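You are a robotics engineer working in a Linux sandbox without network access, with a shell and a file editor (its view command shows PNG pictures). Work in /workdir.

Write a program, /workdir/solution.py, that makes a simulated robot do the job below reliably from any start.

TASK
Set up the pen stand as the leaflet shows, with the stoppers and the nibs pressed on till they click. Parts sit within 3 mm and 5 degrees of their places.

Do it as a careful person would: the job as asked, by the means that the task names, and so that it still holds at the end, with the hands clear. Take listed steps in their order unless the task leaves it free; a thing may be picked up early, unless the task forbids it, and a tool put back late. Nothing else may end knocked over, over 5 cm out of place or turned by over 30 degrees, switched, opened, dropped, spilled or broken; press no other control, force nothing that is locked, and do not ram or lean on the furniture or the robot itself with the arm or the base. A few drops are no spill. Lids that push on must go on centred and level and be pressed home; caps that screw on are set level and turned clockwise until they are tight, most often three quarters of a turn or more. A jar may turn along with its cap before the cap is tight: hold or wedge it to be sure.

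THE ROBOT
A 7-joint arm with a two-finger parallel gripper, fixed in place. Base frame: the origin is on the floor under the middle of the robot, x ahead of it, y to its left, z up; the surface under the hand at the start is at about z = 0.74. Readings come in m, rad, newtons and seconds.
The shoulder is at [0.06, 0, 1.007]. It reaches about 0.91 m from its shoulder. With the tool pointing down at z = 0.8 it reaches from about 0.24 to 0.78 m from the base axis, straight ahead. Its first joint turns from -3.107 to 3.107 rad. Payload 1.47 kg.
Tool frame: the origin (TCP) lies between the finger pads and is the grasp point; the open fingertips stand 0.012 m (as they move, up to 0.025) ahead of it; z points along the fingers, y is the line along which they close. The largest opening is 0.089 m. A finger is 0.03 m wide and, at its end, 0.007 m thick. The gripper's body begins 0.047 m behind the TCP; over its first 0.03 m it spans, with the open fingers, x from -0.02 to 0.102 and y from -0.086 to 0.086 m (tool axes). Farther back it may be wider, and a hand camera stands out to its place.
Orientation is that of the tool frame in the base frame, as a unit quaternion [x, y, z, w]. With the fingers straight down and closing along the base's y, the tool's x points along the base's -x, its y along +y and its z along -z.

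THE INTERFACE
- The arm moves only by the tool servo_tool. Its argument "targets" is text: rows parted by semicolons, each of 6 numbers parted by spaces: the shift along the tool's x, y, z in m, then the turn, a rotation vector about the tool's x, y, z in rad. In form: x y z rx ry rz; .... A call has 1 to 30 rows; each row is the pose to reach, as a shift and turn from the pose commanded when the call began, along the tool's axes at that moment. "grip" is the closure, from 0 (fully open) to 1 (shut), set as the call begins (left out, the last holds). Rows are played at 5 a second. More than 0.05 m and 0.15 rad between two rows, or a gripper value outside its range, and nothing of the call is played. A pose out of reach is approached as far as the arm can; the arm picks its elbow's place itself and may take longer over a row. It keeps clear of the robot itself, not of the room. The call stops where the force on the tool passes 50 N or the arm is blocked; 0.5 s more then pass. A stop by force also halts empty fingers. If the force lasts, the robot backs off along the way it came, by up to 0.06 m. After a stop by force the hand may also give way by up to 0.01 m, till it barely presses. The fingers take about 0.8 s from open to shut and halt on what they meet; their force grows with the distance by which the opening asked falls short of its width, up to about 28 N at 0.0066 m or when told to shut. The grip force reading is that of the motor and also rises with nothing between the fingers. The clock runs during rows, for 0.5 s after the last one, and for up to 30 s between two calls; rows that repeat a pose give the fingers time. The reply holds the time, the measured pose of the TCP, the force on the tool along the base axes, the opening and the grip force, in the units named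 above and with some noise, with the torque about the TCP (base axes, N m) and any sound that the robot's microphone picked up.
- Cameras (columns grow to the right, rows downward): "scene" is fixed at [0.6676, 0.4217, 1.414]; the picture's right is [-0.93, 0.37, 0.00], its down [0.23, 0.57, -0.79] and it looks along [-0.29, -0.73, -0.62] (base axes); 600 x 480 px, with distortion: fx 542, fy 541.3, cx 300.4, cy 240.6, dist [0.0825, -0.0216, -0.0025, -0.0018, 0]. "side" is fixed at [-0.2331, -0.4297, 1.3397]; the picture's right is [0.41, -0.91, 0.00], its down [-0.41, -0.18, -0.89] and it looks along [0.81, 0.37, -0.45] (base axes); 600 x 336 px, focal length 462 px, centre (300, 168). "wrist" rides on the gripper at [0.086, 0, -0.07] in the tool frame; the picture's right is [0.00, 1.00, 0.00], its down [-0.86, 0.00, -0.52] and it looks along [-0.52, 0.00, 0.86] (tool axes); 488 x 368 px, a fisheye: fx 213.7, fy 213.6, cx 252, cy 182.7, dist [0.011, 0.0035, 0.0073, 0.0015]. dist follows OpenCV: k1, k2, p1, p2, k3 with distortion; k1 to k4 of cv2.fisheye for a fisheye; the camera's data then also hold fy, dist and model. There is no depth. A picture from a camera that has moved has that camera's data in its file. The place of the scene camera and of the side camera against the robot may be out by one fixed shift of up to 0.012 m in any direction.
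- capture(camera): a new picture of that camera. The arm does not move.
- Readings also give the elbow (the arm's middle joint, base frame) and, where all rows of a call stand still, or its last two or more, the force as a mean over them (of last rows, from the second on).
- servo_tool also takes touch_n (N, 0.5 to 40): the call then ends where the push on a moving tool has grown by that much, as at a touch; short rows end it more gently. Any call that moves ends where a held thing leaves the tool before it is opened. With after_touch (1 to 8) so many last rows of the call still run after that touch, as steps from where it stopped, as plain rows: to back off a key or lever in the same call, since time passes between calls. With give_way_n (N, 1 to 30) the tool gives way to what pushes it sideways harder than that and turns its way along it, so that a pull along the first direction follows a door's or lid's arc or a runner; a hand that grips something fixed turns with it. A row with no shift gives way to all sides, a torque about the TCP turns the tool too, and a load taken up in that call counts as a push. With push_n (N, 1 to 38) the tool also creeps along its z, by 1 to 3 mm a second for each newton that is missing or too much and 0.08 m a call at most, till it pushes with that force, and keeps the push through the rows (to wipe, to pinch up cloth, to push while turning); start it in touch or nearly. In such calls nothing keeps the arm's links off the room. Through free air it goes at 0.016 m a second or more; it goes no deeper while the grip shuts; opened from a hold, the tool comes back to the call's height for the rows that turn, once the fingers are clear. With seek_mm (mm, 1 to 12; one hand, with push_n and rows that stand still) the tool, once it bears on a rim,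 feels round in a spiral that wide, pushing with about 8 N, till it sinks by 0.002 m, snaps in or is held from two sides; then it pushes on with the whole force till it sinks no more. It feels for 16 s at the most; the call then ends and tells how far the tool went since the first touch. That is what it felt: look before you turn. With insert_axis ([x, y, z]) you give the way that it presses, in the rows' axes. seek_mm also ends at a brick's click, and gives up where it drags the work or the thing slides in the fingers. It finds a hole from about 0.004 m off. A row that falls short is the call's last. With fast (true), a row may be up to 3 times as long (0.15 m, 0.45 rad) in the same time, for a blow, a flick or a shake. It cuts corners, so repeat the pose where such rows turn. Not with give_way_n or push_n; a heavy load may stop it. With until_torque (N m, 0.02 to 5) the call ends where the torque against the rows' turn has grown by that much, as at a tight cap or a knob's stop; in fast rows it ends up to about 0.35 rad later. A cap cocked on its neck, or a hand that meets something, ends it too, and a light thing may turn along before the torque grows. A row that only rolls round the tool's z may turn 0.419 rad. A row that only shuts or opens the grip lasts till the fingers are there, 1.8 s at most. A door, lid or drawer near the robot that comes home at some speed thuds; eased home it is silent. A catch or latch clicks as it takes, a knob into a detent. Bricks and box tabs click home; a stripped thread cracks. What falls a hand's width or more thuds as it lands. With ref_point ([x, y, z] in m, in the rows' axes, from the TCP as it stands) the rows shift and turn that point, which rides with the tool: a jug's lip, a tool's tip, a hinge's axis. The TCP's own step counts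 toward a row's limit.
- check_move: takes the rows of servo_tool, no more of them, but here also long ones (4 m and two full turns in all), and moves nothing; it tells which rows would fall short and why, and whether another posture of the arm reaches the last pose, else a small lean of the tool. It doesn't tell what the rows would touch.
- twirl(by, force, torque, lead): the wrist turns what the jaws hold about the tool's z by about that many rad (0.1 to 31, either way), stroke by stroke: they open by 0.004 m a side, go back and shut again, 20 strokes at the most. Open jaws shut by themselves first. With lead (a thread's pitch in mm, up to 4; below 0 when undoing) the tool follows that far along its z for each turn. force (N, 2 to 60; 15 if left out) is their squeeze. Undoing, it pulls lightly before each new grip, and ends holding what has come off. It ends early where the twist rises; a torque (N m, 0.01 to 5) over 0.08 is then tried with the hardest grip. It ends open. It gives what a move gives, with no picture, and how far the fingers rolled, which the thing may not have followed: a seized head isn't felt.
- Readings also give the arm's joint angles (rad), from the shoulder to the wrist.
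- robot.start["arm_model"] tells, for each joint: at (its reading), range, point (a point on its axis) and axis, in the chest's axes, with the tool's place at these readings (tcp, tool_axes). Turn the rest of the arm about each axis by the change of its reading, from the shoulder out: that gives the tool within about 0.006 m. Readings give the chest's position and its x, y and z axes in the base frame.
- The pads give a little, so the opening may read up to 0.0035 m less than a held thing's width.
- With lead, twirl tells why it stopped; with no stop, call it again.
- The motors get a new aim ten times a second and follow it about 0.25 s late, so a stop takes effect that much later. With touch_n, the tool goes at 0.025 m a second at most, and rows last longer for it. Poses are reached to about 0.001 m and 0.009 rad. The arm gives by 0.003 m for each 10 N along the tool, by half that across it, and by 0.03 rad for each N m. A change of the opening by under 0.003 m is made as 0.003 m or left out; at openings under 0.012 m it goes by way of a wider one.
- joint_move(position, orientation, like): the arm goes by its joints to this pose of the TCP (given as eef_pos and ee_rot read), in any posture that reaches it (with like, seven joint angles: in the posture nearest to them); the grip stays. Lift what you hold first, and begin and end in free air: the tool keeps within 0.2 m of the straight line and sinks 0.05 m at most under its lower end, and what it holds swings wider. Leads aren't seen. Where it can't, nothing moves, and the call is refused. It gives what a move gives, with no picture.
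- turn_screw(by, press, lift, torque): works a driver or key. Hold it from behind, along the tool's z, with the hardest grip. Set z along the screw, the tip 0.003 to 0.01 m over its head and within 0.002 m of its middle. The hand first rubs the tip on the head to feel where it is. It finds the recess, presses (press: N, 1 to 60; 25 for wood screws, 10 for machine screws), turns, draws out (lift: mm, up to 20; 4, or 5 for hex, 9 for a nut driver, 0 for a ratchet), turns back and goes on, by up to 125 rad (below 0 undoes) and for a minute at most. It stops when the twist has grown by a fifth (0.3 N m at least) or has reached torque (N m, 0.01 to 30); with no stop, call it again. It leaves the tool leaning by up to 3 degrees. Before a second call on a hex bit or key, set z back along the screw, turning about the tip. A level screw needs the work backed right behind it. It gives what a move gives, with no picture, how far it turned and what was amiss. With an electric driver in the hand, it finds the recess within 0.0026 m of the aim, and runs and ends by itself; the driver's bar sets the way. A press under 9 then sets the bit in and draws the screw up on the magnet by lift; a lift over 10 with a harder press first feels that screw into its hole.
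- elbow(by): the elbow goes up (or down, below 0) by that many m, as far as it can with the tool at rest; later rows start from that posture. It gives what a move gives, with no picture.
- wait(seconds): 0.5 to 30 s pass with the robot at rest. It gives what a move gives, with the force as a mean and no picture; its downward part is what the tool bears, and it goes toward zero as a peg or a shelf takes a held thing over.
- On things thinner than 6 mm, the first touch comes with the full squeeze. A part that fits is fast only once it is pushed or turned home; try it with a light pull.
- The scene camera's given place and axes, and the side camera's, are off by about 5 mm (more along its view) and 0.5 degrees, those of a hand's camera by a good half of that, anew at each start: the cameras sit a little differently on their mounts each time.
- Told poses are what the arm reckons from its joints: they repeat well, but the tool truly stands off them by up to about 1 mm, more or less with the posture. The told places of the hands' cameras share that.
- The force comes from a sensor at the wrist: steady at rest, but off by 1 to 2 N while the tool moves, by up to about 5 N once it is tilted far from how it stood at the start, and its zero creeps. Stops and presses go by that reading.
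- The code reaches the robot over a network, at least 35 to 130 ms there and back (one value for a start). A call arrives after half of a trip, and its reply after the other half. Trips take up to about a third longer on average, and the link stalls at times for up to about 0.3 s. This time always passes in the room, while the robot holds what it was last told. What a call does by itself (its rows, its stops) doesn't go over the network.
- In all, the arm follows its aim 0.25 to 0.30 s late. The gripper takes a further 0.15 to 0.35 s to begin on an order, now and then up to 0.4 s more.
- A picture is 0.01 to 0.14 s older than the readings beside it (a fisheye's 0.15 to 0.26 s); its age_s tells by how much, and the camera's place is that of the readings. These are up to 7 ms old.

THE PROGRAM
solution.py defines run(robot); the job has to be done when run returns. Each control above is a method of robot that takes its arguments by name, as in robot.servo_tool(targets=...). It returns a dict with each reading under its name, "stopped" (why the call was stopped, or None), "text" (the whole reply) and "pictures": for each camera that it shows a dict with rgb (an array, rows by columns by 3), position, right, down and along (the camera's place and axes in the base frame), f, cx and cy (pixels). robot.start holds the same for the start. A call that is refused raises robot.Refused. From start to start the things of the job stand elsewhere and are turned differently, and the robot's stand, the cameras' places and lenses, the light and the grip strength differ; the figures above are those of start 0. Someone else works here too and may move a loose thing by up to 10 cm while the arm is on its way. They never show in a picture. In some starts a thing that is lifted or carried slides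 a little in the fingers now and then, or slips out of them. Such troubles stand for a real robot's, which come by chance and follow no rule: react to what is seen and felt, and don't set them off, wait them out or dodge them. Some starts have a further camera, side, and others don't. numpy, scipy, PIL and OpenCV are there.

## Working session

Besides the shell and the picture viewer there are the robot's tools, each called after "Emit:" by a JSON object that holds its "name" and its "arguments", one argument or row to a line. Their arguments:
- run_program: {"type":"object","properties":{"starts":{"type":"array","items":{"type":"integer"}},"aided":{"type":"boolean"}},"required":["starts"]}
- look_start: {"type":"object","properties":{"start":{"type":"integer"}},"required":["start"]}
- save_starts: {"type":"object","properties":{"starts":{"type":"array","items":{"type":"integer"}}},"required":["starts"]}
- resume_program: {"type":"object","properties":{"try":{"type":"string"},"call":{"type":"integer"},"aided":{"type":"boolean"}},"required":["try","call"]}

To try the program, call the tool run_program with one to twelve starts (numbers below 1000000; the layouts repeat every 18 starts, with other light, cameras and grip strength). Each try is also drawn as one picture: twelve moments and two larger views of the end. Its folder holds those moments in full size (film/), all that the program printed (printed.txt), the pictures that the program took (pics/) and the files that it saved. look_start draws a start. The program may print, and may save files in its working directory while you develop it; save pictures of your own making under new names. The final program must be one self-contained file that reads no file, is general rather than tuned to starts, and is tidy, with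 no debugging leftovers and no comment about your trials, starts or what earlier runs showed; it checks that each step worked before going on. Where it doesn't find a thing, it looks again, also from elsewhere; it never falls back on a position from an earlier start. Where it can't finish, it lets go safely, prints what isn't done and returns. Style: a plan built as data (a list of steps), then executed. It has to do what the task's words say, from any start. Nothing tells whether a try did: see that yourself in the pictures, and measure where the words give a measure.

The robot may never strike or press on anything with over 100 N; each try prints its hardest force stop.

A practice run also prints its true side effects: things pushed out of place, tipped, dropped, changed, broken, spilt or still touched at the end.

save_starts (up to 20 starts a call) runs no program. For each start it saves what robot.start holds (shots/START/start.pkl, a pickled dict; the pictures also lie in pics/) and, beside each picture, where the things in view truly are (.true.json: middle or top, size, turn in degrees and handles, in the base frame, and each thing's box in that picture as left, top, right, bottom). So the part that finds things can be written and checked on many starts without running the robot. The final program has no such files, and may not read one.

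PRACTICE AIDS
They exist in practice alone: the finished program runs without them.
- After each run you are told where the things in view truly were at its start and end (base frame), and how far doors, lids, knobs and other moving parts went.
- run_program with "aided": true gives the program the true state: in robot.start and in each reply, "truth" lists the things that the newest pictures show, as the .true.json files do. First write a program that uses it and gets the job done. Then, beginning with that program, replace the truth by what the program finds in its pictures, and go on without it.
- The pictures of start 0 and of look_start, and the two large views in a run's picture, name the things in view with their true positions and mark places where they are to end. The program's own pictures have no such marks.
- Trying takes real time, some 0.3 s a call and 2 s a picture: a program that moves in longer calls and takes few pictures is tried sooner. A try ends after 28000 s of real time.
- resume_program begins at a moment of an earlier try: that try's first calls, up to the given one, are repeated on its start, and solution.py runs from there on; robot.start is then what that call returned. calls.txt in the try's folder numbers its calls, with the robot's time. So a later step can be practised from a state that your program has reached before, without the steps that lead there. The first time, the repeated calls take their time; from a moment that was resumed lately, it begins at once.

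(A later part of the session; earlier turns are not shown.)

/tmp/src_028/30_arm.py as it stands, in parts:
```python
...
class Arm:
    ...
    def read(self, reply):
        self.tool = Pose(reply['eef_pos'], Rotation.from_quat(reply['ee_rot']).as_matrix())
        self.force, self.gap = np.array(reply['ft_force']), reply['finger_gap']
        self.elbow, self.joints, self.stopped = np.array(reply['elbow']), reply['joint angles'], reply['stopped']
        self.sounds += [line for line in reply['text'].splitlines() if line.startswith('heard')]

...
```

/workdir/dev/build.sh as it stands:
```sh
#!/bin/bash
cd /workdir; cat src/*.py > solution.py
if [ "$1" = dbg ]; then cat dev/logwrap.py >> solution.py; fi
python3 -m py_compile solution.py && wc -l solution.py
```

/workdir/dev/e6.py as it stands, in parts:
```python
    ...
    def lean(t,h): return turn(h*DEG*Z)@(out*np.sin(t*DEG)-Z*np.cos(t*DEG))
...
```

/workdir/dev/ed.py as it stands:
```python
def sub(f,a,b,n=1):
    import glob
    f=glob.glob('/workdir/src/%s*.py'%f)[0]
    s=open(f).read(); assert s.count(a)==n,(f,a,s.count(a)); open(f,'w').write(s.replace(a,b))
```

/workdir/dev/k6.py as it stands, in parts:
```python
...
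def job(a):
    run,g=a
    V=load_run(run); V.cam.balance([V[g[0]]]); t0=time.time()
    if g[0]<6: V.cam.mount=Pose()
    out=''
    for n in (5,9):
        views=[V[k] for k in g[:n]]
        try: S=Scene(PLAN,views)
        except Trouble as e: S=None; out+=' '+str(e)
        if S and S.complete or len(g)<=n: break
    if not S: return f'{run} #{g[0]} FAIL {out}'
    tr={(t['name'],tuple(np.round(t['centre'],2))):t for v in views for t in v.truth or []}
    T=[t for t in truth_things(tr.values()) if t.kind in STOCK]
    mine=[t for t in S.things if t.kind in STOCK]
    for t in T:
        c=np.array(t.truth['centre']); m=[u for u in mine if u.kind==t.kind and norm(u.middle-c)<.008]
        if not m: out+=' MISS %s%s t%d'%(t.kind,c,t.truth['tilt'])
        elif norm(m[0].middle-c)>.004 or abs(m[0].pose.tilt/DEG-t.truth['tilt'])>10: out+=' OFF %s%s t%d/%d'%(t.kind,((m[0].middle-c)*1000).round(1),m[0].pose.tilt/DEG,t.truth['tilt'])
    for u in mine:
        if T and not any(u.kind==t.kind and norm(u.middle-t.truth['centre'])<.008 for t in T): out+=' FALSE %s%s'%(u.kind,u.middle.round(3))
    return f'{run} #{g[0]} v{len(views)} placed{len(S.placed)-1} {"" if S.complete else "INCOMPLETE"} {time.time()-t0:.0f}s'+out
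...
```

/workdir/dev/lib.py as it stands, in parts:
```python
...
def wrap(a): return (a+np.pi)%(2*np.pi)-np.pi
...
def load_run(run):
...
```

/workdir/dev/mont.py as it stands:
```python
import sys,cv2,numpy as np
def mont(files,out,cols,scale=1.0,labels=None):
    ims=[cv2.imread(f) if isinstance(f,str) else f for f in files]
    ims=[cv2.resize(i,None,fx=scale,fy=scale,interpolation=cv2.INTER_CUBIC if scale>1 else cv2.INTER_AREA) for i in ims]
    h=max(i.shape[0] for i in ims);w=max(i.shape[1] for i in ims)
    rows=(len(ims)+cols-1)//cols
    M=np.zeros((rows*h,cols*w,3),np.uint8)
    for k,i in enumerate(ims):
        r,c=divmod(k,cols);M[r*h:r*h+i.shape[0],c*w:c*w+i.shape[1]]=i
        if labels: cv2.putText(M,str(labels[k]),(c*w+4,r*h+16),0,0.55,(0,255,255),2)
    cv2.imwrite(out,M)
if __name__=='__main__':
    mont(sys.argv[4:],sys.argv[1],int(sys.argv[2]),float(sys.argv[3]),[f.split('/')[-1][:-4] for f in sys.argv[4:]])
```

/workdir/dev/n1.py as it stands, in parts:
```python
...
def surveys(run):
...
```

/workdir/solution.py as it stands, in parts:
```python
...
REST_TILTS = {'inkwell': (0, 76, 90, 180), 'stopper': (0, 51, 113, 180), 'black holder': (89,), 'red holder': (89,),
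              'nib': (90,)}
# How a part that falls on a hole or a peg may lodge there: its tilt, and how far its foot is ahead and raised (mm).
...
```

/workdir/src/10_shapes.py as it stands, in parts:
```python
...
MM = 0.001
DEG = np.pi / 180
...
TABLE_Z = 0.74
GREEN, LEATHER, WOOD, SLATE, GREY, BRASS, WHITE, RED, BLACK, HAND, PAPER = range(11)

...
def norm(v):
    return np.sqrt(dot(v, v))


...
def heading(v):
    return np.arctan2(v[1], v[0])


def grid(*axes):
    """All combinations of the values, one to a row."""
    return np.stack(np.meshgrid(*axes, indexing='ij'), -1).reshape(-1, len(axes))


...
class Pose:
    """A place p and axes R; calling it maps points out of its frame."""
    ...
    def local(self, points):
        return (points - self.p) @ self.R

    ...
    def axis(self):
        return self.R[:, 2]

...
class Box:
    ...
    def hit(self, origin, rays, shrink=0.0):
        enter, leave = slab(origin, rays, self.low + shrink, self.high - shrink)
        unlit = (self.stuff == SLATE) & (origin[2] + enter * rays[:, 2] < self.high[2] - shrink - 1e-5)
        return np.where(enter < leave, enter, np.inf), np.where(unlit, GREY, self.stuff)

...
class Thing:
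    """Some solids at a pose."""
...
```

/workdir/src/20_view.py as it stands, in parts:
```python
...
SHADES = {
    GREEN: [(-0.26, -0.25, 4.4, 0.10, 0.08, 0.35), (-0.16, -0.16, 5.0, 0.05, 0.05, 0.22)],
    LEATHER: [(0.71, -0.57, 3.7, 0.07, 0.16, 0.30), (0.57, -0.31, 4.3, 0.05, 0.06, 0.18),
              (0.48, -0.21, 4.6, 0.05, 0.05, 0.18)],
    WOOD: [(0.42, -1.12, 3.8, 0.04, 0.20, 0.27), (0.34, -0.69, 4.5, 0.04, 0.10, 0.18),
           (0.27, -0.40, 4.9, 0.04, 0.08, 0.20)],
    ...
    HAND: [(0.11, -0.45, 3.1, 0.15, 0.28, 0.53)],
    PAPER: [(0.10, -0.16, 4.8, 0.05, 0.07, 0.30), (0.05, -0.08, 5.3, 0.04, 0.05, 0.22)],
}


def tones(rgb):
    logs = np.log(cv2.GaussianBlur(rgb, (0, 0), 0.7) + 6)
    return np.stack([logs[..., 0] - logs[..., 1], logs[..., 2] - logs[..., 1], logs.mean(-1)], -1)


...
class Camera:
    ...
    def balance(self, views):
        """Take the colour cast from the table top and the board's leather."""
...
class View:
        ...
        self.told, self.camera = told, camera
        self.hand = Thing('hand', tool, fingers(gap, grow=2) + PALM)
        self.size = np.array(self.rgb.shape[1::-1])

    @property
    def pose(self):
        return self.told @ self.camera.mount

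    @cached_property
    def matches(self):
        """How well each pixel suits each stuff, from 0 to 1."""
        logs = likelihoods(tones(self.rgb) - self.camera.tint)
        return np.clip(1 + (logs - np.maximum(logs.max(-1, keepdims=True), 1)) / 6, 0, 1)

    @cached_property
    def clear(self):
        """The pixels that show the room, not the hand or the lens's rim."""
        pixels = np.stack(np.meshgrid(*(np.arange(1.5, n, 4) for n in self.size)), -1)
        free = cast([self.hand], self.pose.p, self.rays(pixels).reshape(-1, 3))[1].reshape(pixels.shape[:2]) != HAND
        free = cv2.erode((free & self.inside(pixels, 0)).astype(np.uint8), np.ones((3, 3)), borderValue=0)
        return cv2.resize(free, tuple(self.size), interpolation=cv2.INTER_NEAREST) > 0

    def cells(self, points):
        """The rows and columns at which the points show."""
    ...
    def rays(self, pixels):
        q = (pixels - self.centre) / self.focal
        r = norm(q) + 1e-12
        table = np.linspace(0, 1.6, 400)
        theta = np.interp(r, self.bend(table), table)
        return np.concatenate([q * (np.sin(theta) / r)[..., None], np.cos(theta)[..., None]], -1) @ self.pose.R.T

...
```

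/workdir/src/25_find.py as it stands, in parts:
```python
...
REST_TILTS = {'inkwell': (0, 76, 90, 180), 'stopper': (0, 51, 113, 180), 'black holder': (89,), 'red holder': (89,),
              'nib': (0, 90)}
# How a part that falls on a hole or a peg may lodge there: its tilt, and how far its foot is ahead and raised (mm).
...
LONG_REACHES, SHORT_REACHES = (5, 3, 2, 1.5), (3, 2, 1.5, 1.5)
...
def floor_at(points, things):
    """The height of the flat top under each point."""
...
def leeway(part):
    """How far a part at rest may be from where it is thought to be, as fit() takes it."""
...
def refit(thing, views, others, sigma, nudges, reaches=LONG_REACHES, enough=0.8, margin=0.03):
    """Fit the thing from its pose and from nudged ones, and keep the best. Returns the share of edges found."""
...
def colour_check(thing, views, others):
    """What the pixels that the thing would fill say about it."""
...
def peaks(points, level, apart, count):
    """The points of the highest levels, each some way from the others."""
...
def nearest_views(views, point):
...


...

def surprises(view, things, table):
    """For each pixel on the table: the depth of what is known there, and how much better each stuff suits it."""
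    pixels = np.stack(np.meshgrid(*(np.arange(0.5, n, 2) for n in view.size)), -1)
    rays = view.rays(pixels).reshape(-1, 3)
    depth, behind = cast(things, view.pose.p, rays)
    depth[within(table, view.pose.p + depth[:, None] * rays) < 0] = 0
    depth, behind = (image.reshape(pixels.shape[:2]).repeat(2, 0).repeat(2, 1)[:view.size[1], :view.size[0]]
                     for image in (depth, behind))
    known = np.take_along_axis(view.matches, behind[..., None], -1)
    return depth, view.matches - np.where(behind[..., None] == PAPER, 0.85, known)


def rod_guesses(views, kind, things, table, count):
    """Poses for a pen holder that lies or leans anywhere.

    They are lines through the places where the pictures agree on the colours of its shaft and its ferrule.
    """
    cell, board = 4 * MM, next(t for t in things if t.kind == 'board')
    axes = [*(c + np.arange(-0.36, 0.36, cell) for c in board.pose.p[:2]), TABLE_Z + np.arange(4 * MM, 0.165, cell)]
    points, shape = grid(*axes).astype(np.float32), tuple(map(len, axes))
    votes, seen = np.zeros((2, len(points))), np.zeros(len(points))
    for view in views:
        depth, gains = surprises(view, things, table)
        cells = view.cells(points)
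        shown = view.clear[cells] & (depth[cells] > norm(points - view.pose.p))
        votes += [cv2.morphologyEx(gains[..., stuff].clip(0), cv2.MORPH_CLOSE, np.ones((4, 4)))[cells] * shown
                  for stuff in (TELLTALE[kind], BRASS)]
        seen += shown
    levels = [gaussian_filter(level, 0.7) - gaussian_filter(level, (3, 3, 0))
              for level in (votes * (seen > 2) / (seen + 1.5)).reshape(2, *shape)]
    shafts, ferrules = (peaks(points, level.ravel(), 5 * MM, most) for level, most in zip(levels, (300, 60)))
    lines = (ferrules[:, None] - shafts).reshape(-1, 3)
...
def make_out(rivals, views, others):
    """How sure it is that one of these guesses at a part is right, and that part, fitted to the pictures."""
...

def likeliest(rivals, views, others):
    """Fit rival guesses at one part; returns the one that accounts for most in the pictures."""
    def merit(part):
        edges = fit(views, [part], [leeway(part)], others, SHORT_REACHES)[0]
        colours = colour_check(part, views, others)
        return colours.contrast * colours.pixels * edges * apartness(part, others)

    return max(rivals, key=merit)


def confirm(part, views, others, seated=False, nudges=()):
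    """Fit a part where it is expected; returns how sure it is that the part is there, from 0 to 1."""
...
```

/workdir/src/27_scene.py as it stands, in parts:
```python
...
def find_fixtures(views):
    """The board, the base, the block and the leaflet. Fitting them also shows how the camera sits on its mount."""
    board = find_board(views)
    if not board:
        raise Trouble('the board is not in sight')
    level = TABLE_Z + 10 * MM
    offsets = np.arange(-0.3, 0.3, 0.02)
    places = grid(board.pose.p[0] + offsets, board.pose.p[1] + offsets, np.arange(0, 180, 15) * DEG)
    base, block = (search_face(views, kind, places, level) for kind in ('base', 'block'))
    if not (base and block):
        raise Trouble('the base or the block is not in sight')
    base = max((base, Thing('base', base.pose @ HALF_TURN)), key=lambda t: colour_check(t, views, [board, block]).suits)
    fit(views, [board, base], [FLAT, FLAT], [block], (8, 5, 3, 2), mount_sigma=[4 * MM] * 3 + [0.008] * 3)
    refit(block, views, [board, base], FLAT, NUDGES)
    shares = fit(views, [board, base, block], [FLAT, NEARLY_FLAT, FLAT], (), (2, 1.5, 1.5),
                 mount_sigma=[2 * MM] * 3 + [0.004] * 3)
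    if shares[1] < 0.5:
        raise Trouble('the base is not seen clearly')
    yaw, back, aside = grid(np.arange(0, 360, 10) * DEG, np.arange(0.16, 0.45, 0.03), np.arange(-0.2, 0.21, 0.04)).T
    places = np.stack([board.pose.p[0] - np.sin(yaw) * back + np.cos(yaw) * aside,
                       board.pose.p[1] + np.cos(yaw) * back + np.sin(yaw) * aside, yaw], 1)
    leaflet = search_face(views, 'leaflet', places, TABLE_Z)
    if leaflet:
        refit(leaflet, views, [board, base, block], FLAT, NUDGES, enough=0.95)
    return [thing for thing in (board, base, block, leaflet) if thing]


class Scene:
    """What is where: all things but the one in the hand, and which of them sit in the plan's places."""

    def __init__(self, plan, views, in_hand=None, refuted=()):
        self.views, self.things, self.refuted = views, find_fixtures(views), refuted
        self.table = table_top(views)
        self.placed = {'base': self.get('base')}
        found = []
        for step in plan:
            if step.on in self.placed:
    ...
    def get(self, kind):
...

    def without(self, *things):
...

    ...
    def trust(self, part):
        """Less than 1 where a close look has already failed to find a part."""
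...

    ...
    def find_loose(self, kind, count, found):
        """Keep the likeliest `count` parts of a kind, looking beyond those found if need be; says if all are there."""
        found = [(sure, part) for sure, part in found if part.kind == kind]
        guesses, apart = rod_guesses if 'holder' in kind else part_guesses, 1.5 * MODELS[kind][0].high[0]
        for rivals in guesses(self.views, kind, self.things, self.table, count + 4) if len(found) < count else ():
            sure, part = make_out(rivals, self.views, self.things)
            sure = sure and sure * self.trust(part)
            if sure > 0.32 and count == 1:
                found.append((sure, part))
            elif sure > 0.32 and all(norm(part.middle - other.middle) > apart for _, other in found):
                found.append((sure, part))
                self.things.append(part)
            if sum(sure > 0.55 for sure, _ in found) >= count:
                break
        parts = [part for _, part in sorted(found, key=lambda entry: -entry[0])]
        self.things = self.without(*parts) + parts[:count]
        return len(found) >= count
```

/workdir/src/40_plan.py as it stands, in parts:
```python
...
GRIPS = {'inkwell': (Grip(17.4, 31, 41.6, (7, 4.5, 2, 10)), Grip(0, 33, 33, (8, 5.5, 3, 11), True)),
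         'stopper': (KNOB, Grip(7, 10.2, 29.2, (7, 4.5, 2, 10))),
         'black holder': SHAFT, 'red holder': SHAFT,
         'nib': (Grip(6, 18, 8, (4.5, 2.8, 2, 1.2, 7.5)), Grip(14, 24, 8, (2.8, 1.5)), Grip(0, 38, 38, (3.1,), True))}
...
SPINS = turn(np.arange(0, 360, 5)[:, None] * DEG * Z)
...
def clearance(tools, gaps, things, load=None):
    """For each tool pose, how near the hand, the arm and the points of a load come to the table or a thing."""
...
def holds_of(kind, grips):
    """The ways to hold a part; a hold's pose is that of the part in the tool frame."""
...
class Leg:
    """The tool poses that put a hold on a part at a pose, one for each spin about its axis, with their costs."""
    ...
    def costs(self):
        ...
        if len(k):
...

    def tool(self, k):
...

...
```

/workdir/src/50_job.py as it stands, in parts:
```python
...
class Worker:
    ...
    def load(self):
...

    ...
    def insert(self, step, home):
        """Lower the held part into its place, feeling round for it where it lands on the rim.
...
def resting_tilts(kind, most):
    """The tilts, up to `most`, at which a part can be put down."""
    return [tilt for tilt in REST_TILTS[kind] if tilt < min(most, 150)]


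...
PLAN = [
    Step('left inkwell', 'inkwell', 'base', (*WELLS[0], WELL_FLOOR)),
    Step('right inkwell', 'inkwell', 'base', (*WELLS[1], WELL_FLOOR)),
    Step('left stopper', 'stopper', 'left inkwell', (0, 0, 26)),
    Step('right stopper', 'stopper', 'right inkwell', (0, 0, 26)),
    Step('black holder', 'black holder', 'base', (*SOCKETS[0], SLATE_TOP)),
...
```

View /tmp/a.png

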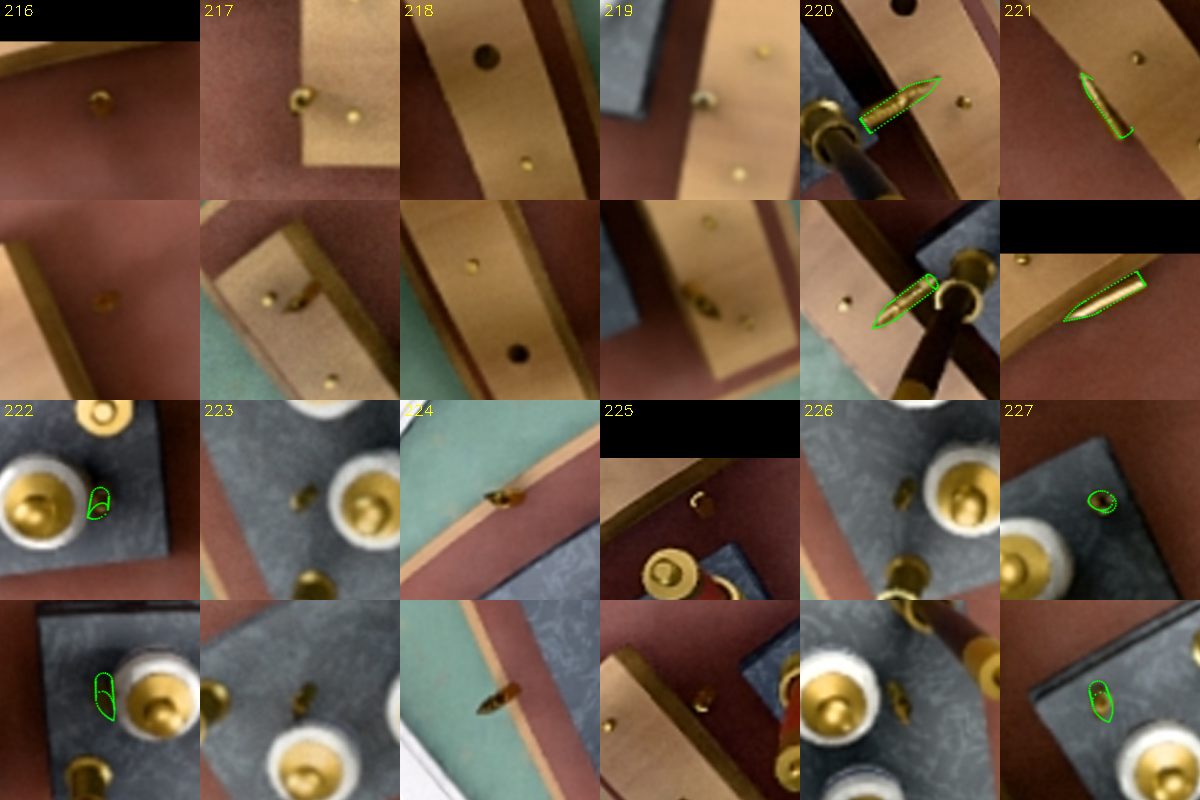

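```bash
cd /workdir; cat > /tmp/t4.py <<'EOF'
import sys; sys.path.insert(0,'dev')
from ed import sub
sub('20','''    @cached_property
    def clear(self):''','''    @cached_property
    def glints(self):
        """How much yellower each pixel is than those round it, from 0 to 1."""
        blueness = np.clip(200 + 80 * tones(self.rgb)[..., 1], 0, 255).astype(np.uint8)
        return np.clip((cv2.medianBlur(blueness, 19).astype(np.float32) - blueness - 3) / 20, 0, 1)

    @cached_property
    def clear(self):''')
sub('25','''def surprises(view, things, table):
    """For each pixel on the table: the depth of what is known there, and how much better each stuff suits it."""
''','''def backdrop(view, things, table):
    """For each pixel, the depth and the stuff of what is known there; off the table the depth is 0."""
''')
sub('25','''    depth, behind = (image.reshape(pixels.shape[:2]).repeat(2, 0).repeat(2, 1)[:view.size[1], :view.size[0]]
                     for image in (depth, behind))
    known = np.take_along_axis(view.matches, behind[..., None], -1)
    return depth, view.matches - np.where(behind[..., None] == PAPER, 0.85, known)
''','''    return [image.reshape(pixels.shape[:2]).repeat(2, 0).repeat(2, 1)[:view.size[1], :view.size[0]]
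            for image in (depth, behind)]


def post_spots(views, things, table, count):
    """Places where a nib may stand. It mirrors what it stands on, so it shows only by being yellower than that."""
    cell, board = 2 * MM, next(t for t in things if t.kind == 'board')
    axes = [c + np.arange(-0.33, 0.33, cell) for c in board.pose.p[:2]]
    feet = grid(*axes, [TABLE_Z])
    feet[:, 2] = floor_at(feet, things)
    points = feet + np.outer((4, 12, 20, 28), MM * Z)[:, None]
    votes, seen = np.zeros((2, *points.shape[:2]))
    for view in views:
        depth, behind = backdrop(view, things, table)
        cells, brass = view.cells(points), cv2.dilate(np.uint8(behind == BRASS), np.ones((5, 5)))
        shown = view.clear[cells] & (depth[cells] > norm(points - view.pose.p)) & (brass[cells] == 0)
        votes += view.glints[cells] * shown
        seen += shown
    level = np.sqrt(votes / (seen + 1)).mean(0) ** 2
    return peaks(feet, gaussian_filter(level.reshape(len(axes[0]), -1), 0.7).ravel(), 12 * MM, count), level, feet
''')
sub('25','''        depth, gains = surprises(view, things, table)
''','''        depth, behind = backdrop(view, things, table)
        known = np.take_along_axis(view.matches, behind[..., None], -1)
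        gains = view.matches - np.where(behind[..., None] == PAPER, 0.85, known)
''')
sub('25',"""              'nib': (0, 90)}""","""              'nib': (90,)}""")
EOF
python3 /tmp/t4.py; cat > dev/n2.py <<'EOF'
from n1 import *
def job(a):
    run,g=a; V=load_run(run); V.cam.balance([V[g[0]]]); views=[V[k] for k in g[:5]]
    f=f'/tmp/S_{run}_{g[0]}.pkl'
    if os.path.exists(f): things,table,V.cam.mount=pickle.load(open(f,'rb'))
    else: S=Scene(PLAN,views); things,table=S.things,S.table; pickle.dump((things,table,V.cam.mount),open(f,'wb'))
    T=[t for t in {tuple(np.round(t['centre'],2)):t for v in views for t in v.truth or [] if 'nib' in t['name'] and 'block' not in t['name']}.values() if not any(u.kind=='nib' and norm(u.middle-t['centre'])<.005 for u in things)]
    t0=time.time(); P,level,feet=post_spots(views,things,table,4); out=f'{run} #{g[0]} {time.time()-t0:.1f}s '
    for p in P:
        near=[t for t in T if norm((p-t['centre'])[:2])<.006]
        nib=Thing('nib',Pose(p)); vs=nearest_views(views,nib.middle)
        e=refit(nib,vs,things,leeway(nib),[Pose(R=R) for R in SPINS[9::9]],SHORT_REACHES); c=colour_check(nib,vs,things)
        out+='\n   %s L%.2f e%.2f %s'%('TRUE ' if near else 'false',level[norm(feet-p)<.003].max(),e,np.round(c,2))
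        if near: out+=' err%.1f yaw%.0f/%d'%(norm(nib.middle-near[0]['centre'])*1e3,heading(nib.pose.R[:,0])/DEG,near[0]['yaw'])
        else: out+=' %s'%p
    return out
if __name__=='__main__':
    from multiprocessing import Pool
    jobs=[(r.split('/')[1],g) for p in sys.argv[3:] for r in sorted(glob.glob(f'runs/{p}*/shots.pkl')) for g in surveys(r.split('/')[1])[:int(sys.argv[2])]]
    for l in Pool(2).imap(job,jobs): print(l,flush=True)
EOF
export OMP_NUM_THREADS=1 OPENBLAS_NUM_THREADS=1; time python3 dev/n2.py nib 1 030
```

```text
030_start216 #189 0.8s 
   TRUE  L0.83 e0.69 [  0.51  -0.05   1.   225.  ] err0.6 yaw135/150
   false L0.78 e0.42 [  0.43  -0.48   0.92 181.  ] [ 0.4999 -0.2384  0.7499]
   false L0.78 e0.79 [  0.38  -0.61   0.81 101.  ] [ 0.5139 -0.2524  0.7499]
   false L0.74 e0.36 [  0.56  -0.34   0.91 215.  ] [ 0.4899 -0.2284  0.7499]
030_start217 #255 0.8s 
   TRUE  L0.80 e0.64 [  0.65  -0.26   0.97 255.  ] err0.7 yaw-90/-72
   false L0.74 e0.53 [  0.44  -0.27   0.96 188.  ] [0.6151 0.0555 0.7499]
   false L0.77 e0.53 [  0.39  -0.52   0.97 175.  ] [0.6891 0.0555 0.7499]
   false L0.75 e0.59 [  0.6   -0.16   0.9  188.  ] [0.6431 0.0555 0.7499]
030_start218 #269 0.8s 
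   false L0.61 e0.37 [  0.33  -0.59   0.71 232.  ] [0.6322 0.1943 0.7499]
   false L0.54 e0.40 [  0.51  -0.41   0.78 163.  ] [0.6482 0.1943 0.7499]
   false L0.63 e0.62 [ 0.52 -0.34  0.66 31.  ] [0.5082 0.1563 0.7499]
   false L0.43 e0.28 [  0.01  -0.95   0.69 204.  ] [0.5862 0.2243 0.7499]
030_start219 #195 0.8s 
   TRUE  L0.76 e0.58 [  0.55  -0.38   0.87 287.  ] err1.5 yaw-0/-35
   false L0.65 e0.44 [ 0.63 -0.26  0.77 99.  ] [0.4787 0.1552 0.7499]
   false L0.58 e0.56 [ 0.58 -0.33  0.71 93.  ] [0.5147 0.1612 0.7499]
   false L0.57 e0.55 [ 0.54 -0.35  0.83 92.  ] [0.5267 0.1632 0.7499]
030_start220 #256 0.9s 
   false L0.68 e0.64 [  0.46  -0.33   0.94 165.  ] [0.7023 0.0025 0.7499]
   false L0.71 e0.47 [  0.61  -0.01   0.91 151.  ] [0.5703 0.0025 0.7499]
   false L0.64 e0.49 [  0.46  -0.24   0.96 161.  ] [0.6903 0.0025 0.7499]
   false L0.72 e0.52 [  0.71  -0.05   0.86 123.  ] [0.5583 0.0005 0.7499]
030_start221 #216 0.9s 
   false L0.63 e0.54 [  0.29  -0.59   0.85 133.  ] [0.5338 0.0265 0.7499]
   false L0.57 e0.48 [ 0.4  -0.48  0.69 84.  ] [0.5318 0.0385 0.7499]
   false L0.58 e0.51 [  0.57  -0.3    0.83 176.  ] [0.6078 0.0705 0.7499]
   false L0.43 e0.41 [  0.58  -0.37   0.57 244.  ] [0.7038 0.0585 0.78  ]
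030_start222 #215 0.8s 
   TRUE  L0.82 e0.63 [  0.73   0.62   0.99 248.  ] err1.3 yaw-135/-178
   false L0.72 e0.45 [  0.54  -0.33   0.88 211.  ] [ 0.528  -0.1995  0.7499]
   false L0.78 e0.52 [  0.39  -0.45   0.93 168.  ] [ 0.538  -0.2075  0.7499]
   false L0.71 e0.63 [ 0.36 -0.63  0.79 99.  ] [ 0.55   -0.2195  0.7499]
030_start223 #282 0.8s 
   TRUE  L0.74 e0.61 [  0.63   0.39   0.99 266.  ] err0.6 yaw-90/-84
   false L0.64 e0.39 [  0.37  -0.56   0.74 256.  ] [0.6434 0.2324 0.7499]
   false L0.66 e0.46 [  0.43  -0.53   0.7  232.  ] [0.6554 0.2344 0.7499]
   false L0.68 e0.62 [  0.37  -0.61   0.67 105.  ] [0.6954 0.2384 0.7499]
030_start224 #203 0.8s 
   TRUE  L0.79 e0.88 [  0.55   0.03   0.99 287.  ] err2.1 yaw89/80
   false L0.71 e0.53 [ 0.65 -0.16  0.71 67.  ] [0.5582 0.09   0.7499]
   false L0.68 e0.57 [ 0.61 -0.22  0.73 92.  ] [0.5842 0.09   0.7499]
   false L0.49 e0.43 [  0.52  -0.2    0.88 153.  ] [0.5422 0.092  0.7499]
030_start225 #237 0.8s 
   TRUE  L0.80 e0.87 [  0.39  -0.08   1.   162.  ] err0.9 yaw90/-131
   false L0.63 e0.63 [  0.61  -0.18   0.92 114.  ] [0.7026 0.0282 0.7499]
   false L0.65 e0.55 [  0.45  -0.25   0.84 228.  ] [0.6646 0.0282 0.7499]
   false L0.70 e0.49 [  0.41  -0.41   0.9  170.  ] [0.6146 0.0242 0.7499]
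030_start226 #231 0.8s 
   TRUE  L0.83 e0.69 [  0.67   0.51   0.99 280.  ] err0.4 yaw-45/-49
   false L0.54 e0.45 [  0.4   -0.55   0.77 172.  ] [0.5504 0.0839 0.7499]
   false L0.49 e0.48 [  0.45  -0.47   0.74 181.  ] [0.5624 0.0839 0.7499]
   false L0.39 e0.43 [  0.5   -0.47   0.57 248.  ] [0.5904 0.0619 0.78  ]
030_start227 #230 0.8s 
   TRUE  L0.77 e0.77 [  0.67   0.51   0.98 241.  ] err0.6 yaw1/14
   false L0.66 e0.46 [  0.67  -0.12   0.87 176.  ] [0.5028 0.1032 0.7499]
   false L0.62 e0.41 [  0.46  -0.4    0.69 259.  ] [0.5328 0.1032 0.7499]
   false L0.62 e0.46 [  0.62  -0.12   0.9  181.  ] [0.5148 0.1032 0.7499]
real	1m36.577s
user	2m56.180s
sys	0m1.603s
```

```bash
cd /workdir; cat > /tmp/t5.py <<'EOF'
import sys,re; sys.path.insert(0,'dev')
from ed import sub
s=open('src/25_find.py').read()
a=s.index('def post_spots('); b=s.index('def rod_guesses(')
s=s[:a]+'''def standing_nibs(views, things, table, count):
    """Nibs that stand anywhere, each with how sure that is.

    Upright, a nib mirrors what it stands on, and shows only by being yellower than that.
    """
    cell, board = 2 * MM, next(t for t in things if t.kind == 'board')
    axes = [c + np.arange(-0.33, 0.33, cell) for c in board.pose.p[:2]]
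    feet = grid(*axes, [TABLE_Z])
    feet[:, 2] = floor_at(feet, things)
    points = feet + np.outer((4, 13, 22, 31), MM * Z)[:, None]
    votes, seen = np.zeros((2, *points.shape[:2]))
    for view in views:
        depth, behind = backdrop(view, things, table)
        cells, yellow = view.cells(points), cv2.dilate(np.uint8(np.isin(behind, (BRASS, DARK_WOOD))), np.ones((4, 4)))
        shown = view.clear[cells] & (depth[cells] > norm(points - view.pose.p))
        shown = shown * np.where(yellow[cells], 0.25, 1)
        votes += view.glints[cells] * shown * (yellow[cells] == 0)
        seen += shown
    level = gaussian_filter((np.sqrt(votes / (seen + 0.7)).mean(0) ** 2).reshape(len(axes[0]), -1), 0.7).ravel()
    for foot in peaks(feet, level * (level > 0.2), 12 * MM, count):
        nib = Thing('nib', Pose(foot))
        near = nearest_views(views, nib.middle)
        refit(nib, near, things, leeway(nib), [Pose(R=R) for R in SPINS[4::4]], SHORT_REACHES, enough=1, margin=0)
        L = level[norm(feet - foot).argmin()]; c = confirm(nib, near, things)
        yield c * np.interp(L, (0.15, 0.5), (0, 1)), nib, L, c


'''+s[b:]
open('src/25_find.py','w').write(s)
sub('10','''GREEN, LEATHER, WOOD, SLATE, GREY, BRASS, WHITE, RED, BLACK, HAND, PAPER = range(11)''',
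'''GREEN, LEATHER, WOOD, DARK_WOOD, SLATE, GREY, BRASS, WHITE, RED, BLACK, HAND, PAPER = range(12)
UNLIT = {SLATE: GREY, WOOD: DARK_WOOD}''')
sub('10','''        unlit = (self.stuff == SLATE) & (origin[2] + enter * rays[:, 2] < self.high[2] - shrink - 1e-5)
        return np.where(enter < leave, enter, np.inf), np.where(unlit, GREY, self.stuff)''',
'''        side = origin[2] + enter * rays[:, 2] < self.high[2] - shrink - 1e-5
        return np.where(enter < leave, enter, np.inf), np.where(side, UNLIT.get(self.stuff, self.stuff), self.stuff)''')
sub('20','''            (0.10, -0.16, 4.8''' if 0 else '''(0.05, -0.08, 5.3, 0.04, 0.05, 0.22)],
}
''','''(0.05, -0.08, 5.3, 0.04, 0.05, 0.22)],
}
SHADES[DARK_WOOD] = SHADES[WOOD]
''')
s=open('dev/n2.py').read()
a=s.index("    t0=time.time(); P,level"); b=s.index("    return out\n")
s=s[:a]+'''    out=f'{run} #{g[0]} '+' '.join('t%d'%t['tilt'] for t in T)
    for sure,nib,L,c in standing_nibs(views,things,table,4):
        near=[t for t in T if norm((nib.middle-t['centre'])[:2])<.006 and t['tilt']<20]
        out+=' | %s s%.2f L%.2f c%.2f'%('TRUE' if near else 'false',sure,L,c)
        if near: out+=' err%.1f yaw%.0f'%(norm(nib.middle-near[0]['centre'])*1e3,wrap(heading(nib.pose.R[:,0])-near[0]['yaw']*DEG)/DEG)
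'''+s[b:]
open('dev/n2.py','w').write(s)
EOF
python3 /tmp/t5.py; rm /tmp/S_*.pkl; export OMP_NUM_THREADS=1 OPENBLAS_NUM_THREADS=1; time python3 dev/n2.py nib 3 030
```

```text
030_start216 #189 t0 | TRUE s0.52 L0.81 c0.52 err0.6 yaw-10 | false s0.01 L0.28 c0.03 | false s0.03 L0.26 c0.08 | false s0.01 L0.24 c0.04
030_start216 #214 t0 | TRUE s0.55 L0.80 c0.55 err1.5 yaw-9 | false s0.04 L0.22 c0.22 | false s0.02 L0.21 c0.12
030_start216 #239 t0 | TRUE s0.53 L0.74 c0.53 err0.8 yaw9 | false s0.02 L0.25 c0.05 | false s0.01 L0.24 c0.04 | false s0.01 L0.23 c0.04
030_start217 #255 t0 | TRUE s0.54 L0.62 c0.54 err0.3 yaw12 | false s0.06 L0.33 c0.11 | false s0.06 L0.29 c0.14 | false s0.05 L0.25 c0.17
030_start217 #281 t0 | TRUE s0.51 L0.69 c0.51 err0.3 yaw-7 | false s0.16 L0.38 c0.24 | false s0.11 L0.35 c0.20 | false s0.20 L0.31 c0.43
030_start217 #309 t0 | TRUE s0.52 L0.66 c0.52 err1.1 yaw-7 | false s0.05 L0.24 c0.17
030_start218 #269  | false s0.21 L0.41 c0.28 | false s0.10 L0.38 c0.15 | false s0.03 L0.38 c0.05 | false s0.12 L0.35 c0.21
030_start219 #195 t0 | TRUE s0.40 L0.69 c0.40 err1.4 yaw-106 | TRUE s0.10 L0.27 c0.28 err30.7 yaw-165 | false s0.04 L0.26 c0.13 | false s0.02 L0.22 c0.10
030_start219 #220 t0 | TRUE s0.39 L0.73 c0.39 err1.1 yaw176 | false s0.07 L0.37 c0.11 | false s0.11 L0.32 c0.23 | false s0.16 L0.31 c0.34multiprocessing.pool.RemoteTraceback: 
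"""
Traceback (most recent call last):
  File "/workdir/dev/n2.py", line 6, in job
    else: S=Scene(PLAN,views); things,table=S.things,S.table; pickle.dump((things,table,V.cam.mount),open(f,'wb'))
            ~~~~~^^^^^^^^^^^^
  File "/workdir/src/27_scene.py", line 43, in __init__
    self.views, self.things, self.refuted = views, find_fixtures(views), refuted
                                                   ~~~~~~~~~~~~~^^^^^^^
  File "/workdir/src/27_scene.py", line 29, in find_fixtures
    raise Trouble('the base is not seen clearly')
lib.Trouble: the base is not seen clearly
"""

The above exception was the direct cause of the following exception:

Traceback (most recent call last):
  File "/workdir/dev/n2.py", line 17, in <module>
    for l in Pool(2).imap(job,jobs): print(l,flush=True)
             ~~~~~~~~~~~~^^^^^^^^^^
lib.Trouble: the base is not seen clearly

real	1m37.071s
user	3m8.553s
sys	0m1.458s
```

```bash
cd /workdir; python3 - <<'EOF'
s=open('dev/n2.py').read()
s=s.replace("    else: S=Scene(PLAN,views); things,table=S.things,S.table; pickle.dump((things,table,V.cam.mount),open(f,'wb'))","""    else:
        try: S=Scene(PLAN,views)
        except Trouble as e:
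            import lib; F=lib.fit; sh=[]
            def fit2(*a,**k): sh.append(F(*a,**k)); return sh[-1]
            lib.fit=fit2
            try: find_fixtures(views)
            except Trouble: pass
            lib.fit=F
            return f'{run} #{g[0]} {e} {np.round([x for x in sh if len(x)==3],2)}'
        things,table=S.things,S.table; pickle.dump((things,table,V.cam.mount),open(f,'wb'))""")
s=s.replace("        out+=' | %s","        if near or sure>.12: out+=' | %s")
open('dev/n2.py','w').write(s)
EOF
export OMP_NUM_THREADS=1 OPENBLAS_NUM_THREADS=1; time python3 dev/n2.py nib 3 030_start219 030_start22; grep -h -c "not seen clearly" runs/0[23]*/printed.txt | sort | uniq -c
```

```text
030_start219 #195 t0 | TRUE s0.40 L0.69 c0.40 err1.4 yaw-106 | TRUE s0.10 L0.27 c0.28 err30.7 yaw-165
030_start219 #220 t0 | TRUE s0.39 L0.73 c0.39 err1.1 yaw176 | false s0.16 L0.31 c0.34
030_start219 #247 the base is not seen clearly [[0.95 0.49 0.78]]
030_start220 #256 
030_start221 #216  | false s0.12 L0.39 c0.18 | false s0.25 L0.38 c0.39 | false s0.14 L0.37 c0.21 | false s0.14 L0.36 c0.23
030_start221 #231 
030_start221 #247  | false s0.19 L0.37 c0.30 | false s0.12 L0.35 c0.21
030_start222 #215 t0 | TRUE s0.44 L0.76 c0.44 err2.5 yaw-82 | false s0.13 L0.34 c0.23
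030_start223 #282 t0 | TRUE s0.50 L0.67 c0.50 err0.5 yaw5
030_start224 #203 t0 | TRUE s0.68 L0.75 c0.68 err2.0 yaw0 | false s0.16 L0.29 c0.40
030_start225 #237 t0 | TRUE s0.54 L0.78 c0.54 err1.0 yaw-170 | false s0.15 L0.41 c0.20
030_start225 #262 t0 | TRUE s0.42 L0.72 c0.42 err0.8 yaw-49
030_start225 #278 t0 | TRUE s0.50 L0.73 c0.50 err0.2 yaw32
030_start226 #231 t0 | TRUE s0.56 L0.77 c0.56 err0.4 yaw8 | false s0.12 L0.38 c0.19
030_start227 #230 t0 | TRUE s0.63 L0.73 c0.63 err0.7 yaw4
     75 0
real	1m58.401s
user	3m35.210s
sys	0m1.848s
```

```bash
cd /workdir; cat > /tmp/t6.py <<'EOF'
import sys,re; sys.path.insert(0,'dev')
from ed import sub
sub('25','''        L = level[norm(feet - foot).argmin()]; c = confirm(nib, near, things)
        yield c * np.interp(L, (0.15, 0.5), (0, 1)), nib, L, c
''','''        yield confirm(nib, near, things) * np.interp(level[norm(feet - foot).argmin()], (0.2, 0.55), (0, 1.15)), nib
''')
sub('25','level * (level > 0.2), 12 * MM','level * (level > 0.35), 12 * MM')
sub('25','''def likeliest(rivals''','''def sightings(views, kind, things, table, count):
    """Loose parts of a kind that the pictures may show, each with how sure that is."""
    if kind == 'nib':
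        yield from standing_nibs(views, things, table, count)
    for rivals in (rod_guesses if 'holder' in kind else part_guesses)(views, kind, things, table, count):
        yield make_out(rivals, views, things)


def likeliest(rivals''')
s=open('src/27_scene.py').read()
a=s.index("        guesses, apart = rod_guesses")
s=s[:a]+'''        for sure, part in sightings(self.views, kind, self.things, self.table, count + 4) if len(found) < count else ():
            sure = sure and sure * self.trust(part)
            if sure > 0.32:
                found.append((sure, part))
            if sure > 0.32 and count > 1 and (kind != 'nib' or sure > 0.55):
                self.things.append(part)
            if len(distinct([entry for entry in found if entry[0] > 0.55])) >= count:
                break
        self.things = self.without(*(part for _, part in found)) + distinct(found)[:count]
        return len(distinct(found)) >= count
'''
s=s.replace('''class Scene:
''','''def distinct(found):
    """The parts among these (sureness, part), surest first, less those that are another look at a surer one."""
    parts = []
    for _, part in sorted(found, key=lambda entry: -entry[0]):
        if all(norm(part.middle - other.middle) > max(1.5 * part.solids[0].high[0], 20 * MM) for other in parts):
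            parts.append(part)
    return parts


class Scene:
''').replace('shares[1] < 0.5','shares[1] < 0.42')
open('src/27_scene.py','w').write(s)
sub('50','''    return [tilt for tilt in REST_TILTS[kind] if tilt < min(most, 150)]''','''    return [tilt for tilt in [0] * (kind == 'nib') + [*REST_TILTS[kind]] if tilt < min(most, 150)]''')
EOF
python3 /tmp/t6.py; cat > dev/n3.py <<'EOF'
# planner on a saved scene
from lib import *
import time
for run in sys.argv[1:]:
    things,placed,table,u,step=pickle.load(open(f'/tmp/scene_{run}.pkl','rb'))
EOF
export OMP_NUM_THREADS=1 OPENBLAS_NUM_THREADS=1; time python3 dev/n1.py nib 1 030
```

```text
030_start216 #189 v5 t0 y150 z769 base[ 95. 140.] block[49. 57.] err0.6 t0 y140: 0>0(0,0;w8;3) 20s
030_start217 #255 v5 t0 y-72 z799 base[-102.  105.] block[20. 66.] err0.3 t0 y-60: 0>0(0,0;w8;3) 22s
030_start218 #269 v5 t0 y-89 z768 base[145. -28.] block[-0. -2.] MISS [0.533 0.167 0.799]
030_start219 #195 v5 t0 y-35 z799 base[-72. -78.] block[18. 50.] err1.4 t0 y-141: 0>0(0,0;w8;3) 25s
030_start220 #256 v5 t75 y12 z783 base[-98.  39.] block[24.  9.] err1.0 t90 y-178: 90>0(60,30;w8;14) 14s
030_start221 #216 v5 t90 y-91 z754 base[ 166. -135.] block[27. 39.] err1.1 t90 y-86:  FAIL 22s
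030_start222 #215 v5 t0 y-178 z793 base[ 56. -18.] block[ 95. -43.] err2.5 t0 y100: 0>0(24,24;w8;10) 17s
030_start223 #282 v5 t0 y-84 z793 base[-18.  13.] block[164. -43.] err0.5 t0 y-79: 0>0(18,18;w8;8) 19s
030_start224 #203 v5 t0 y80 z769 base[-7. 85.] block[ 152. -115.] err2.0 t0 y80: 0>0(0,0;w8;3) 17s
030_start225 #237 v5 t0 y-131 z769 base[82. 75.] block[35. 55.] err1.0 t0 y59: 0>0(18,18;w8;9) 14s
030_start226 #231 v5 t0 y-49 z793 base[-23.  13.] block[168. -43.] err0.4 t0 y-41: 0>0(6,6;w8;6) 15s
030_start227 #230 v5 t0 y14 z793 base[-72. -24.] block[86. 14.] err0.7 t0 y18: 0>0(0,0;w8;3) 21s
real	1m56.869s
user	3m31.327s
sys	0m1.606s
```

```bash
cd /workdir; cat > /tmp/t7.py <<'EOF'
import sys,re; sys.path.insert(0,'dev')
from ed import sub
sub('50','''    return [tilt for tilt in [0] * (kind == 'nib') + [*REST_TILTS[kind]] if tilt < min(most, 150)]''','''    return [tilt for tilt in REST_TILTS[kind] if tilt < min(most, 150)]''')
sub('25',"""              'nib': (90,)}""","""              'nib': (0, 90)}""")
sub('25',"""            for tilt in REST_TILTS[kind]:
                guesses = []""","""            for tilt in (90,) if kind == 'nib' else REST_TILTS[kind]:
                guesses = []""")
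EOF
python3 /tmp/t7.py; cat > dev/n3.py <<'EOF'
from lib import *
import lib,pickle,time
import __main__
for k in ('Thing','Pose','Box','Lathe','NibTube','Step'): setattr(__main__,k,getattr(lib,k))
things,placed,table,u,step=pickle.load(open(f'/tmp/scene_{sys.argv[1]}.pkl','rb'))
K=next(t for t in things if t.kind=='block'); print(K.pose.local(u.middle)*1e3, u.pose.axis@K.pose.R)
others=[t for t in things if t is not u]
for h in holds_of('nib',GRIPS['nib'][2:]):
    leg=Leg(u.pose,h,others)
    best=[(round(clearance([leg.tool(k)],(h.width,h.width+6*MM),others)[0]*1e3,1),int(leg.lean[k]/DEG),np.isfinite(leg.costs[k])) for k in leg.fit]
    print(h.pose.p*1e3,len(leg.fit),sorted(best)[-3:])
EOF
python3 dev/n3.py 030_start221
```

```text
[26.0623 40.0613  3.7038] [-0.0456 -0.999   0.    ]
[ 0.    19.    20.974] 19 [(np.float64(-10.9), 34, np.False_), (np.float64(-10.7), 44, np.False_), (np.float64(-10.1), 29, np.False_)]
[-5.    19.    20.974] 21 [(np.float64(-12.2), 49, np.False_), (np.float64(-10.9), 54, np.False_), (np.float64(-9.7), 59, np.False_)]
[ 5.    19.    20.974] 16 [(np.float64(-7.1), 29, np.False_), (np.float64(-6.9), 19, np.False_), (np.float64(-6.4), 24, np.False_)]
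[-10.     19.     20.974] 20 [(np.float64(-12.5), 49, np.False_), (np.float64(-11.1), 54, np.False_), (np.float64(-9.9), 59, np.False_)]
[10.    19.    20.974] 16 [(np.float64(-3.9), 9, np.False_), (np.float64(-3.4), 0, np.False_), (np.float64(-3.1), 4, np.False_)]
[-13.     19.     20.974] 19 [(np.float64(-11.4), 49, np.False_), (np.float64(-10.3), 54, np.False_), (np.float64(-9.1), 59, np.False_)]
[13.    19.    20.974] 15 [(np.float64(-2.3), 5, np.False_), (np.float64(-1.9), 4, np.False_), (np.float64(-0.4), 0, np.False_)]
[  0.    -19.     20.974] 19 [(np.float64(-10.9), 34, np.False_), (np.float64(-10.7), 44, np.False_), (np.float64(-10.1), 29, np.False_)]
[ -5.    -19.     20.974] 21 [(np.float64(-7.1), 29, np.False_), (np.float64(-6.9), 19, np.False_), (np.float64(-6.4), 24, np.False_)]
[  5.    -19.     20.974] 16 [(np.float64(-13.3), 10, np.False_), (np.float64(-13.3), 19, np.False_), (np.float64(-13.1), 4, np.False_)]
[-10.    -19.     20.974] 20 [(np.float64(-3.9), 9, np.False_), (np.float64(-3.4), 0, np.False_), (np.float64(-3.1), 4, np.False_)]
[ 10.    -19.     20.974] 16 [(np.float64(-13.9), 44, np.False_), (np.float64(-13.6), 4, np.False_), (np.float64(-12.5), 49, np.False_)]
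[-13.    -19.     20.974] 19 [(np.float64(-2.3), 5, np.False_), (np.float64(-1.9), 4, np.False_), (np.float64(-0.4), 0, np.False_)]
[ 13.    -19.     20.974] 15 [(np.float64(-13.5), 39, np.False_), (np.float64(-12.4), 44, np.False_), (np.float64(-11.4), 49, np.False_)]
```

```bash
cd /workdir; sed -i "s/^DROPS = .*/DROPS = ['holder', 'nib']/" dev/logwrap.py; dev/build.sh dbg
```

```text
2049 solution.py
```

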